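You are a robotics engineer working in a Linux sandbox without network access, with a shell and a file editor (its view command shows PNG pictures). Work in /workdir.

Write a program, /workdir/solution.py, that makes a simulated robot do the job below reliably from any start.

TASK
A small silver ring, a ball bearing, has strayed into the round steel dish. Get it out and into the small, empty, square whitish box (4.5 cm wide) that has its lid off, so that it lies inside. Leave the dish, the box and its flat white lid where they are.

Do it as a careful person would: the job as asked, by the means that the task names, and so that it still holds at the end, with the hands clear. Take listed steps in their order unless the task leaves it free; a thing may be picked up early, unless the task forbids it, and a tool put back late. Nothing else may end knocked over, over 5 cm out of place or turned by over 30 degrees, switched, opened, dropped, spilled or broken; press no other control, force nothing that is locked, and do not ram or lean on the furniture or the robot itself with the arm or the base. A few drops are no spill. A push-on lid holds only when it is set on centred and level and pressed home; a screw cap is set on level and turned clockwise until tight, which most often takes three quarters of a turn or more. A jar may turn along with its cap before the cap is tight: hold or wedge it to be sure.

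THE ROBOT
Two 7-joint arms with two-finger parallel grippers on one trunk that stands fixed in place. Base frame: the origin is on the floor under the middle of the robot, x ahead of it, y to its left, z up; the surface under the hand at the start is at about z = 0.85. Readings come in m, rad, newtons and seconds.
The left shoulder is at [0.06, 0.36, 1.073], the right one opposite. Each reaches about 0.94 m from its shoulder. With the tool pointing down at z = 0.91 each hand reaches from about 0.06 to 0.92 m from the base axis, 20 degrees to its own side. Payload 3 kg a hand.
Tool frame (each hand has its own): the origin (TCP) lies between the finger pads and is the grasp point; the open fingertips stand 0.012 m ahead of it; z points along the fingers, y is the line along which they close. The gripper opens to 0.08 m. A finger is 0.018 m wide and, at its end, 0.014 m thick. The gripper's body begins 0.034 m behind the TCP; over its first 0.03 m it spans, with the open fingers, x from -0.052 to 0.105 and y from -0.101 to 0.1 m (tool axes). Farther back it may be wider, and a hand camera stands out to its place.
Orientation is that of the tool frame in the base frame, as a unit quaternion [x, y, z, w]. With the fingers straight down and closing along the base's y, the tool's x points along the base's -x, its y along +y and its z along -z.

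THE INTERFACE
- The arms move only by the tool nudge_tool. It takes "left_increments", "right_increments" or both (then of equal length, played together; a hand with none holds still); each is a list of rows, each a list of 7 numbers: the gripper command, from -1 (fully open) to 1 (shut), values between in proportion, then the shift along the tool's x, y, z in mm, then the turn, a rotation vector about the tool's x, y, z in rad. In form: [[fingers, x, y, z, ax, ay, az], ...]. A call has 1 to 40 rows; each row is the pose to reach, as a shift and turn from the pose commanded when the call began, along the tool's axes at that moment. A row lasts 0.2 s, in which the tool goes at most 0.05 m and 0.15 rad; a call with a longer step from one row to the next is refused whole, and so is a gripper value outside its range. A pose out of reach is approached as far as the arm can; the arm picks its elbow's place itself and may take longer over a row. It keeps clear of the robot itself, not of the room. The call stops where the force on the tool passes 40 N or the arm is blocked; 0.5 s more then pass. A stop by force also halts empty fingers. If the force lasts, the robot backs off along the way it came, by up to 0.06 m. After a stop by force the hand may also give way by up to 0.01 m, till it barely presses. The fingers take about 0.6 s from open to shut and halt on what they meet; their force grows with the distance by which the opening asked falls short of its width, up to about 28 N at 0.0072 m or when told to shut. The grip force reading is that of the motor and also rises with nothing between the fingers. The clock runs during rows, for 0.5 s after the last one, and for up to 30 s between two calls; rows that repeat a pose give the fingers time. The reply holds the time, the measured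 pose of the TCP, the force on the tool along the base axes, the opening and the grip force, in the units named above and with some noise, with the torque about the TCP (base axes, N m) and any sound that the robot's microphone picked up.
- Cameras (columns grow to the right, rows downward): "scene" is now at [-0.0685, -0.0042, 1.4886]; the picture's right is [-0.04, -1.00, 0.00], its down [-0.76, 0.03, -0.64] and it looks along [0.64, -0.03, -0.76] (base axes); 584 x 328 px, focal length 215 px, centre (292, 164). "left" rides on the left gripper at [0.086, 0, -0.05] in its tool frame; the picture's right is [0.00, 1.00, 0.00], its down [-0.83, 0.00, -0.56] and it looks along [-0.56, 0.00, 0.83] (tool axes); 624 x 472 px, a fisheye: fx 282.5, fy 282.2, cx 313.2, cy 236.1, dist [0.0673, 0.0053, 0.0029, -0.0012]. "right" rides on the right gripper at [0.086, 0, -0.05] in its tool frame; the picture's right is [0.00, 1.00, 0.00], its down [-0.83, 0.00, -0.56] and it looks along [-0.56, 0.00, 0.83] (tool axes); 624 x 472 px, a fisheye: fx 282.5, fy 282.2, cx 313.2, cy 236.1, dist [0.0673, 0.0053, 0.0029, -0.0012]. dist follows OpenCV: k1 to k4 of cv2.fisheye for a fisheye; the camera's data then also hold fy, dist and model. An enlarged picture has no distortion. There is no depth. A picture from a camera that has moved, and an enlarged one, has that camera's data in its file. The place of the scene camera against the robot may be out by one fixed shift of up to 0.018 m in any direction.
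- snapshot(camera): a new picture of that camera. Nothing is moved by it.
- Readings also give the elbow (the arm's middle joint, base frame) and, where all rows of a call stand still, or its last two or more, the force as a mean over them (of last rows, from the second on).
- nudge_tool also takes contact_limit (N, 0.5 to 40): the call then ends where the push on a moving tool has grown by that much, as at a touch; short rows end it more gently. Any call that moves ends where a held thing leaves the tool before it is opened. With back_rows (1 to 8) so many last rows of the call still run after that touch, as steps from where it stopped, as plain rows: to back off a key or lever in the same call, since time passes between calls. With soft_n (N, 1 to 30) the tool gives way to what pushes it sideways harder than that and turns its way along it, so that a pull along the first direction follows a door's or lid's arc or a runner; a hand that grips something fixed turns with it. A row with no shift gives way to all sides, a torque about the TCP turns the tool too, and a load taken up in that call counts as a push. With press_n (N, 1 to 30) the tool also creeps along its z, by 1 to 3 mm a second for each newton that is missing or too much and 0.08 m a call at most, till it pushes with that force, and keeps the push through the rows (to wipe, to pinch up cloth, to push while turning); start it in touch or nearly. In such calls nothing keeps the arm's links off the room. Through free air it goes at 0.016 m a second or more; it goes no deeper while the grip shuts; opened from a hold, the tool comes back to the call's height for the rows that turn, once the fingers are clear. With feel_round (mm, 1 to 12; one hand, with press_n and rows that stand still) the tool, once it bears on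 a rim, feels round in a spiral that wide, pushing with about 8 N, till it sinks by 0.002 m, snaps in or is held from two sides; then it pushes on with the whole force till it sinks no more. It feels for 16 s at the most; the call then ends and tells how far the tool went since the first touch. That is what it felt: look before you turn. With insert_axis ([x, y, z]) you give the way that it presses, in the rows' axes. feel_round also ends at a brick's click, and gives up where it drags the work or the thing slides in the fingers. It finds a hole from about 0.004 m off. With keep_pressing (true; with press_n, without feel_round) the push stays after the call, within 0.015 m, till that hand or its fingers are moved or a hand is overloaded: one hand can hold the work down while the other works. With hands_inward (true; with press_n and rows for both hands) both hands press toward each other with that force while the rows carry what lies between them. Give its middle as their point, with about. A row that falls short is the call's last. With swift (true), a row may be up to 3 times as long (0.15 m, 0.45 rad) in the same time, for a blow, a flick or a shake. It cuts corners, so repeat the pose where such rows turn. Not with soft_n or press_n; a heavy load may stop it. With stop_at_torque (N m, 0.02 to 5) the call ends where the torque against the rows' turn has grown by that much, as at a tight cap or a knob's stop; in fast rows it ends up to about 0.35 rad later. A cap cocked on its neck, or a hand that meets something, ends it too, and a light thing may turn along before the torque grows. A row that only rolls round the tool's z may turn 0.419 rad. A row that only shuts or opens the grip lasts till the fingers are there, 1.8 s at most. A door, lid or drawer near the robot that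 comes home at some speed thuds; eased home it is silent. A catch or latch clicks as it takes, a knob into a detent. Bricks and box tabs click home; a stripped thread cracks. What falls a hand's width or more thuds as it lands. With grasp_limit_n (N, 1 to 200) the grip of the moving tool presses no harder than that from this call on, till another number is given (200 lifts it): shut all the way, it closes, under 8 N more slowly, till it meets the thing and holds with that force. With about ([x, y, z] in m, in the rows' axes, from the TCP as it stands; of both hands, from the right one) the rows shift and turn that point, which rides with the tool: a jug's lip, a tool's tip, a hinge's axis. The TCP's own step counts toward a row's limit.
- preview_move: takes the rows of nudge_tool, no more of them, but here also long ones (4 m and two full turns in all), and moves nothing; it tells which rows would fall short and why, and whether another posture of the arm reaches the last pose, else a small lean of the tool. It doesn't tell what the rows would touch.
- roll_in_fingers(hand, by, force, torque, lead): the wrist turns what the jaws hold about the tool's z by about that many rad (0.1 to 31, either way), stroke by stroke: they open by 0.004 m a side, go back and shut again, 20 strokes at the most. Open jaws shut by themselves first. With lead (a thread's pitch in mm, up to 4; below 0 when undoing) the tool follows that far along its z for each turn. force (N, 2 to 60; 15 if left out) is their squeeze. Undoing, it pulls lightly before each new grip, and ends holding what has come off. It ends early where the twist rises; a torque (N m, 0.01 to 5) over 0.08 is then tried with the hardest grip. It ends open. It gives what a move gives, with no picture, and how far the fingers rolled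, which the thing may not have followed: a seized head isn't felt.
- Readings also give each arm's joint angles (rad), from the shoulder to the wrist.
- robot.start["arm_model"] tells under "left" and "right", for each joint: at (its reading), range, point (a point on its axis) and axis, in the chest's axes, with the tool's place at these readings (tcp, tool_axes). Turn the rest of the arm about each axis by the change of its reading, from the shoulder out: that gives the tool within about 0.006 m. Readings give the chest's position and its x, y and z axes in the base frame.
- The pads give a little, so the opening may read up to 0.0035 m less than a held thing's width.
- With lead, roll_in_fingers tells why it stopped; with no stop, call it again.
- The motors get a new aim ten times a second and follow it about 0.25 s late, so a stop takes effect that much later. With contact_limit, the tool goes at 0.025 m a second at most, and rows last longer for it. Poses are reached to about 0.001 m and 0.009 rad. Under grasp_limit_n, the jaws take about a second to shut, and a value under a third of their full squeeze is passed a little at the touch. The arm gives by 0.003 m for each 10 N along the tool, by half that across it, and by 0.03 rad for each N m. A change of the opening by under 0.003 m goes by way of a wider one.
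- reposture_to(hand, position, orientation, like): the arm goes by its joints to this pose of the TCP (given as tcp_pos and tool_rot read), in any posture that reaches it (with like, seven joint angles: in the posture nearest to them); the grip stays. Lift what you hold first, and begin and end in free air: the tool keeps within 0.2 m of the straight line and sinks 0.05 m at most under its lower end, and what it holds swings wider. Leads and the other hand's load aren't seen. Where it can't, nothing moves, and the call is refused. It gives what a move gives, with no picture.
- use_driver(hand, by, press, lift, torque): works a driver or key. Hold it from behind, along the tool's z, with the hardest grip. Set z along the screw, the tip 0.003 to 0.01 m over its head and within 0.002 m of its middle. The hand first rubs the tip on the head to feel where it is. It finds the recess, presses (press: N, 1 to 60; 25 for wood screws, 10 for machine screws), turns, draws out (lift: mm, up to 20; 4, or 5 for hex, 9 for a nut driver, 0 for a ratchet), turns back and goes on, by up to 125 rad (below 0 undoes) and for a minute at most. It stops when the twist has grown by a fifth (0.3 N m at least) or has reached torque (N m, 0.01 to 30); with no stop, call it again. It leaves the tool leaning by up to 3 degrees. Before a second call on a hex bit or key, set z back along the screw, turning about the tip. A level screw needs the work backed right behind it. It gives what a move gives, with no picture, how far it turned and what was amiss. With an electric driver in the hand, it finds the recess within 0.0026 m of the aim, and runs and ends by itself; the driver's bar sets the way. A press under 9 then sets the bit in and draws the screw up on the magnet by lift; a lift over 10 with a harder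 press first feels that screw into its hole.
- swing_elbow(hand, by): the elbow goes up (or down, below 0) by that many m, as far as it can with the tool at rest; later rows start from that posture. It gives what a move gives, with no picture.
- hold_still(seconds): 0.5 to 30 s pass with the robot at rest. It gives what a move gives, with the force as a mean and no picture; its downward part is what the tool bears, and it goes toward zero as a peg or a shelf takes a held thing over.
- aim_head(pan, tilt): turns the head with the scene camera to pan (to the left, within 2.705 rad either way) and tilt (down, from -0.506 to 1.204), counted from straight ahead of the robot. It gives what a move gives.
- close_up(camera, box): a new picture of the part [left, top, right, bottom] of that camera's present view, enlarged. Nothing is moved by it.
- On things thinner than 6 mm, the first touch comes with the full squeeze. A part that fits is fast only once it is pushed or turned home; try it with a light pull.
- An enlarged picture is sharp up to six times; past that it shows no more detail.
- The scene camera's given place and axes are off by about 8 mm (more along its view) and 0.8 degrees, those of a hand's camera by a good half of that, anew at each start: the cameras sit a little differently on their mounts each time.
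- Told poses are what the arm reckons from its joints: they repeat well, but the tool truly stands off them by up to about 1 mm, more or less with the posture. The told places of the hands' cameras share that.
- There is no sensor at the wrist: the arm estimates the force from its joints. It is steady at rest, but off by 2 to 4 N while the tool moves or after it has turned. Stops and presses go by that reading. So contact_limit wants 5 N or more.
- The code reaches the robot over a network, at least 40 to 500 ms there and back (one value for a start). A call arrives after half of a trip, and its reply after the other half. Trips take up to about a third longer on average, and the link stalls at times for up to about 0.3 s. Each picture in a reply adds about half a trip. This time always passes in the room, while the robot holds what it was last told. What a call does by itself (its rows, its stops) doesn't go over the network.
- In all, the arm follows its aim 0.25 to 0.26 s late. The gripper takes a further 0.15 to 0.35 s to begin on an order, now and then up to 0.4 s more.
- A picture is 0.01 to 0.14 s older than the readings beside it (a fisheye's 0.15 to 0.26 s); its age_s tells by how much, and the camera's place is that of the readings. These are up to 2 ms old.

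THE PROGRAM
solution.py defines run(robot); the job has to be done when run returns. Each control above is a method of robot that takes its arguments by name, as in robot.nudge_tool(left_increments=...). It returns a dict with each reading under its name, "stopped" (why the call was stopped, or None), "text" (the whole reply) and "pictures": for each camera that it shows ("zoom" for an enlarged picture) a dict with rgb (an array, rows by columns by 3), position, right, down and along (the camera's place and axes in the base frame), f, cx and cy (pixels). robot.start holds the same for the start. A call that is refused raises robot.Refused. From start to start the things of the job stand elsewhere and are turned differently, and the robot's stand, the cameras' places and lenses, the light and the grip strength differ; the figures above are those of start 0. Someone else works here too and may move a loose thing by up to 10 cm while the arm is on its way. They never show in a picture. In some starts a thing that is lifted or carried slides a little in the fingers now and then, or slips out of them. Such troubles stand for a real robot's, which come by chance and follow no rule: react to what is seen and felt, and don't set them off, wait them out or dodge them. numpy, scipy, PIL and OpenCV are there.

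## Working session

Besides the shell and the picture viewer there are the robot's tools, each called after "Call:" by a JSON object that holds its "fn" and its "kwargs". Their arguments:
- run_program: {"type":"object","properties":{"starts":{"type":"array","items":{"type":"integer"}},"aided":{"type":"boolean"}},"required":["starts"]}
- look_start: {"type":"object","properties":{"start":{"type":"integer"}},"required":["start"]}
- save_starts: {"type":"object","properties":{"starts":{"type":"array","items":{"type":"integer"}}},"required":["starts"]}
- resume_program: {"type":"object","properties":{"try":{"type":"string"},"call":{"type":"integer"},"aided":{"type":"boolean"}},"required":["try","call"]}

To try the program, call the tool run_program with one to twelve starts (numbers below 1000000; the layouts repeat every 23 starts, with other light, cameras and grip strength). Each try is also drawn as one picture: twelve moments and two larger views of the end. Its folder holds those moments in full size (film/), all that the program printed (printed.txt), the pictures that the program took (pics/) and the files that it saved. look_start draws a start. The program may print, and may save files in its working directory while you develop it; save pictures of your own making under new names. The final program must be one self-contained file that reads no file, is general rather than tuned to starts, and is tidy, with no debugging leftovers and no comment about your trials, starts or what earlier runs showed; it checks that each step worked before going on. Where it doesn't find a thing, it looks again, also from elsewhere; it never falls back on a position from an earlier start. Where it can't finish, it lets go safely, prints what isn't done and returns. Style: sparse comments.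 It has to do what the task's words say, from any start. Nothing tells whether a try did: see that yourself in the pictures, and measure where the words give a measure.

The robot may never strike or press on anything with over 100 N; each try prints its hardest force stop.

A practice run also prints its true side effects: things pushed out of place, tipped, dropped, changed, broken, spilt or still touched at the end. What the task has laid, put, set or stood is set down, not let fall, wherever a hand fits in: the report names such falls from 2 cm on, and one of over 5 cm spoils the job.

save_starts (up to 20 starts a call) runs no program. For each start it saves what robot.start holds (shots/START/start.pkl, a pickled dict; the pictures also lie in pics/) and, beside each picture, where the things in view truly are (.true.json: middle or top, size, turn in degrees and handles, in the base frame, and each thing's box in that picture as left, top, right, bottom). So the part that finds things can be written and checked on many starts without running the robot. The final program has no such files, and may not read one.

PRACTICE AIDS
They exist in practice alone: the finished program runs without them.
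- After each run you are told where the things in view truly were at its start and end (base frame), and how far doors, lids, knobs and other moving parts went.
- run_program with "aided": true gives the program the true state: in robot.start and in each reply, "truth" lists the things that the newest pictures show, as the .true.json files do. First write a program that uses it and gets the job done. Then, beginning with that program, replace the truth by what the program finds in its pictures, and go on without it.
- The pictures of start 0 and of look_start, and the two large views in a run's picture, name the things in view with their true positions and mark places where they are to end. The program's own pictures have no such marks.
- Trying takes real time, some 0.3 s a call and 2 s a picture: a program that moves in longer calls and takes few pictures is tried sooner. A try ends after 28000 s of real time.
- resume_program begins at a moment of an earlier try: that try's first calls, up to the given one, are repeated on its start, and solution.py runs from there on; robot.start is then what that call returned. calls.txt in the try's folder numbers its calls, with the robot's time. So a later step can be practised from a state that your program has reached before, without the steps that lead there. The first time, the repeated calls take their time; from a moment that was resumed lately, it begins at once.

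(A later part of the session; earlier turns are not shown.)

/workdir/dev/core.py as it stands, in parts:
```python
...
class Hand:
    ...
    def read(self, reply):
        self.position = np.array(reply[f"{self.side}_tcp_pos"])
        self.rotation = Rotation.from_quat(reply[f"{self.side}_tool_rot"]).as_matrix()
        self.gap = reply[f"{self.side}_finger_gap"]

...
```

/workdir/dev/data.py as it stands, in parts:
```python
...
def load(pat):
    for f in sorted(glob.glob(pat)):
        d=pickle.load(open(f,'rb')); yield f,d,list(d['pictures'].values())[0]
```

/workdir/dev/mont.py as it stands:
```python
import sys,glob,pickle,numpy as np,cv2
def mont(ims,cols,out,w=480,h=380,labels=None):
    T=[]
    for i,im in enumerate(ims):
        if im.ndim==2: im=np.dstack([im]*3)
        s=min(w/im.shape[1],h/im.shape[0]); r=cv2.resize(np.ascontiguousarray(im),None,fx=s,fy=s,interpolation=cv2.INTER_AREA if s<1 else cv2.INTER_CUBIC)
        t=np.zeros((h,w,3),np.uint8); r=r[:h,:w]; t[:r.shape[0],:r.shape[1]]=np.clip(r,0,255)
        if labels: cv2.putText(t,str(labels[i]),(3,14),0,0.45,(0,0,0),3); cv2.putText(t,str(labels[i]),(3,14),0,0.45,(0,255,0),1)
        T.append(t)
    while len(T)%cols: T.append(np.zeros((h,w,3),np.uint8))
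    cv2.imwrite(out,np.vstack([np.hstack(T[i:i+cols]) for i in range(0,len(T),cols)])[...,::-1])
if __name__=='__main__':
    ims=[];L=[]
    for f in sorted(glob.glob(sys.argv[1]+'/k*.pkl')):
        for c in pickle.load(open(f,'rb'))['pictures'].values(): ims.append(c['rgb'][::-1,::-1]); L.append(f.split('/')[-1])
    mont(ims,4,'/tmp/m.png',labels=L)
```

View /workdir/runs/042_start2322/film.png

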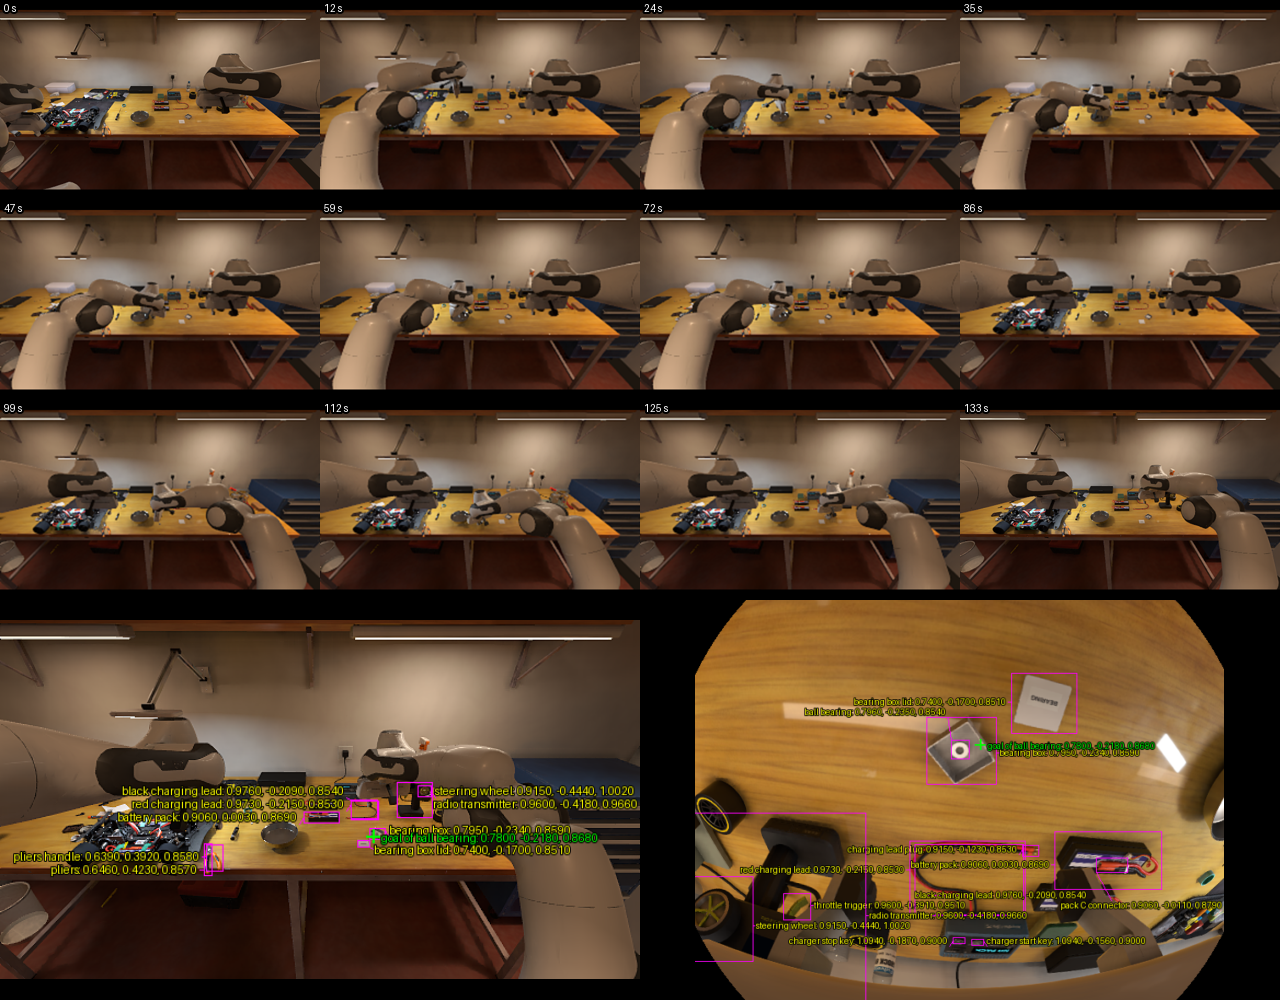

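```bash
cd /workdir && ls runs/042_start2322 runs/042_start2322/pics runs/042_start2322/film | head -150; cat runs/042_start2322/calls.txt | cut -c1-170; cat dev/pics.py
```

```text
runs/042_start2322:
calls.txt
film
film.png
pics
printed.txt
solution.py

runs/042_start2322/film:
00_0s.png
01_12s.png
02_24s.png
03_35s.png
04_47s.png
05_59s.png
06_72s.png
07_86s.png
08_99s.png
09_112s.png
10_125s.png
11_133s.png

runs/042_start2322/pics:
000_left.json
000_left.png
000_right.json
000_right.png
000_scene.json
000_scene.png
001_right.json
001_right.png
002_zoom.json
002_zoom.png
003_zoom.json
003_zoom.png
004_zoom.json
004_zoom.png
005_zoom.json
005_zoom.png
006_zoom.json
006_zoom.png
007_zoom.json
007_zoom.png
008_zoom.json
008_zoom.png
010_zoom.json
010_zoom.png
014_zoom.json
014_zoom.png
015_left.json
015_left.png
016_left.json
016_left.png
017_right.json
017_right.png
020_zoom.json
020_zoom.png
021_left.json
021_left.png
023_zoom.json
023_zoom.png
026_zoom.json
026_zoom.png
030_zoom.json
030_zoom.png
042_zoom.json
042_zoom.png
043_left.json
043_left.png
044_left.json
044_left.png
045_right.json
045_right.png
048_zoom.json
048_zoom.png
049_left.json
049_left.png
053_zoom.json
053_zoom.png
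066_zoom.json
066_zoom.png
067_left.json
067_left.png
068_zoom.json
068_zoom.png
069_left.json
069_left.png
070_right.json
070_right.png
074_zoom.json
074_zoom.png
075_right.json
075_right.png
078_zoom.json
078_zoom.png
080_zoom.json
080_zoom.png
084_zoom.json
084_zoom.png
093_zoom.json
093_zoom.png
096_zoom.json
096_zoom.png
100_zoom.json
100_zoom.png
104_zoom.json
104_zoom.png
105_right.json
105_right.png
107_zoom.json
107_zoom.png
1 0.2 s snapshot
2 0.9 s close_up
3 1.7 s close_up
4 2.4 s close_up
5 3.1 s close_up
6 3.9 s close_up
7 4.7 s close_up
8 5.5 s close_up
9 6.1 s close_up
10 8.1 s nudge_tool
11 12.4 s nudge_tool
12 12.8 s close_up
13 13.5 s snapshot
14 14.1 s snapshot
15 14.5 s snapshot
16 19.0 s nudge_tool
17 19.3 s close_up
18 19.9 s snapshot
19 23.7 s nudge_tool
20 24.0 s close_up
21 26.8 s nudge_tool
22 27.1 s close_up
23 29.6 s nudge_tool
24 31.1 s nudge_tool
25 31.4 s close_up
26 34.8 s nudge_tool
27 38.0 s nudge_tool
28 39.5 s nudge_tool
29 41.3 s nudge_tool
30 43.5 s nudge_tool
31 45.7 s nudge_tool
32 47.1 s nudge_tool
33 49.2 s nudge_tool
34 49.5 s close_up
35 50.2 s snapshot
36 50.7 s snapshot
37 51.2 s snapshot
38 54.1 s nudge_tool
39 54.4 s close_up
40 55.0 s snapshot
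41 57.6 s nudge_tool
42 59.4 s nudge_tool
43 59.8 s close_up
44 63.2 s nudge_tool
45 66.4 s nudge_tool
46 67.8 s nudge_tool
47 69.7 s nudge_tool
48 71.8 s nudge_tool
49 75.3 s nudge_tool
50 76.3 s nudge_tool
51 77.7 s nudge_tool
52 79.7 s nudge_tool
53 80.0 s close_up
54 80.7 s snapshot
55 81.2 s close_up
56 81.8 s snapshot
57 82.3 s snapshot
58 85.9 s nudge_tool
59 89.3 s nudge_tool
60 89.7 s close_up
61 90.3 s snapshot
62 92.9 s nudge_tool
63 93.2 s close_up
64 95.9 s nudge_tool
65 96.2 s close_up
66 98.8 s nudge_tool
67 101.2 s nudge_tool
68 101.6 s close_up
69 105.6 s nudge_tool
70 108.8 s nudge_tool
71 110.2 s nudge_tool
72 112.0 s nudge_tool
73 114.3 s nudge_tool
74 117.9 s nudge_tool
75 118.2 s close_up
76 119.9 s nudge_tool
77 120.2 s close_up
78 122.9 s nudge_tool
79 125.1 s nudge_tool
80 125.4 s close_up
81 127.4 s nudge_tool
82 129.3 s nudge_tool
83 131.1 s nudge_tool
84 131.4 s close_up
85 132.2 s snapshot
86 132.7 s close_up
import sys,glob,cv2
from mont import mont
F=sorted(glob.glob(sys.argv[1]+'/pics/*.png'))[int(sys.argv[2]):int(sys.argv[3]) or None]
mont([cv2.imread(f)[::-1,::-1,::-1] for f in F],6,'/tmp/m.png',w=260,h=260,labels=[f.split('/')[-1] for f in F])
```

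Call:
{"fn": "save_starts", "kwargs": {"starts": [2301,2303,2304,2305,2306,2308,2309,2311,2313,2318,2320,2322]}}

```text
shots/2301: start.pkl, pics/000_scene.true.json, pics/000_right.true.json, pics/000_left.true.json
shots/2303: start.pkl, pics/000_scene.true.json, pics/000_right.true.json, pics/000_left.true.json
shots/2304: start.pkl, pics/000_scene.true.json, pics/000_right.true.json, pics/000_left.true.json
shots/2305: start.pkl, pics/000_scene.true.json, pics/000_right.true.json, pics/000_left.true.json
shots/2306: start.pkl, pics/000_scene.true.json, pics/000_right.true.json, pics/000_left.true.json
shots/2308: start.pkl, pics/000_scene.true.json, pics/000_right.true.json, pics/000_left.true.json
shots/2309: start.pkl, pics/000_scene.true.json, pics/000_right.true.json, pics/000_left.true.json
shots/2311: start.pkl, pics/000_scene.true.json, pics/000_right.true.json, pics/000_left.true.json
shots/2313: start.pkl, pics/000_scene.true.json, pics/000_right.true.json, pics/000_left.true.json
shots/2318: start.pkl, pics/000_scene.true.json, pics/000_right.true.json, pics/000_left.true.json
shots/2320: start.pkl, pics/000_scene.true.json, pics/000_right.true.json, pics/000_left.true.json
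shots/2322: start.pkl, pics/000_scene.true.json, pics/000_right.true.json, pics/000_left.true.json
```

```bash
cd /workdir && python - <<'E'
import json,glob,cv2,numpy as np
for c in ['scene','right','left']:
    t=json.load(open(f'shots/2322/pics/000_{c}.true.json'))
    s=json.dumps(t)
    items = t if isinstance(t,list) else t.get('things',t)
    if isinstance(items,dict): items=[dict(name=k,**v) if isinstance(v,dict) else {k:v} for k,v in items.items()]
    for i in items:
        if 'bearing' in json.dumps(i): print(c,i)
print(open('runs/042_start2322/pics/001_right.json').read())
print(open('runs/042_start2322/pics/010_zoom.json').read())
E
cat dev/mont.py
```

```text
scene {'name': 'ball bearing', 'centre': [0.76, 0.17, 0.866], 'size': [0.015, 0.015, 0.005], 'yaw': -90.0, 'tilt': 0, 'foot_top_z': [0.864, 0.869]}
scene {'name': 'bearing box', 'centre': [0.795, -0.234, 0.859], 'size': [0.044, 0.044, 0.017], 'yaw': -136.0, 'tilt': 0, 'foot_top_z': [0.85, 0.867], 'box': [337, 190, 351, 200]}
right {'name': 'ball bearing', 'centre': [0.76, 0.17, 0.866], 'size': [0.015, 0.015, 0.005], 'yaw': -90.0, 'tilt': 0, 'foot_top_z': [0.864, 0.869], 'box': [530, 286, 538, 294]}
right {'name': 'bearing box', 'centre': [0.795, -0.234, 0.859], 'size': [0.044, 0.044, 0.017], 'yaw': -136.0, 'tilt': 0, 'foot_top_z': [0.85, 0.867], 'box': [321, 296, 355, 324]}
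left {'name': 'ball bearing', 'centre': [0.76, 0.17, 0.866], 'size': [0.015, 0.015, 0.005], 'yaw': -90.0, 'tilt': 0, 'foot_top_z': [0.864, 0.869], 'box': [90, 342, 99, 350]}
left {'name': 'bearing box', 'centre': [0.795, -0.234, 0.859], 'size': [0.044, 0.044, 0.017], 'yaw': -136.0, 'tilt': 0, 'foot_top_z': [0.85, 0.867], 'box': [-7, 318, 12, 340]}
{"position": [0.3987, -0.2784, 1.1963], "right": [-0.0002, 1.0, -0.0], "down": [0.8269, 0.0002, 0.5623], "along": [0.5623, 0.0001, -0.8269], "f": 282.5, "cx": 313.2, "cy": 236.1, "fy": 282.2, "dist": [0.0673, 0.0053, 0.0029, -0.0012], "model": "fisheye", "age_s": 0.205}
{"position": [0.3988, -0.2785, 1.1963], "right": [-0.0002, 1.0, 0.0003], "down": [0.8271, -0.0, 0.562], "along": [0.562, 0.0003, -0.8271], "f": 1067.0, "cx": -569.8, "cy": 314.7, "age_s": 0.185}
import sys,glob,pickle,numpy as np,cv2
def mont(ims,cols,out,w=480,h=380,labels=None):
    T=[]
    for i,im in enumerate(ims):
        if im.ndim==2: im=np.dstack([im]*3)
        s=min(w/im.shape[1],h/im.shape[0]); r=cv2.resize(np.ascontiguousarray(im),None,fx=s,fy=s,interpolation=cv2.INTER_AREA if s<1 else cv2.INTER_CUBIC)
        t=np.zeros((h,w,3),np.uint8); r=r[:h,:w]; t[:r.shape[0],:r.shape[1]]=np.clip(r,0,255)
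        if labels: cv2.putText(t,str(labels[i]),(3,14),0,0.45,(0,0,0),3); cv2.putText(t,str(labels[i]),(3,14),0,0.45,(0,255,0),1)
        T.append(t)
    while len(T)%cols: T.append(np.zeros((h,w,3),np.uint8))
    cv2.imwrite(out,np.vstack([np.hstack(T[i:i+cols]) for i in range(0,len(T),cols)])[...,::-1])
if __name__=='__main__':
    ims=[];L=[]
    for f in sorted(glob.glob(sys.argv[1]+'/k*.pkl')):
        for c in pickle.load(open(f,'rb'))['pictures'].values(): ims.append(c['rgb'][::-1,::-1]); L.append(f.split('/')[-1])
    mont(ims,4,'/tmp/m.png',labels=L)
```

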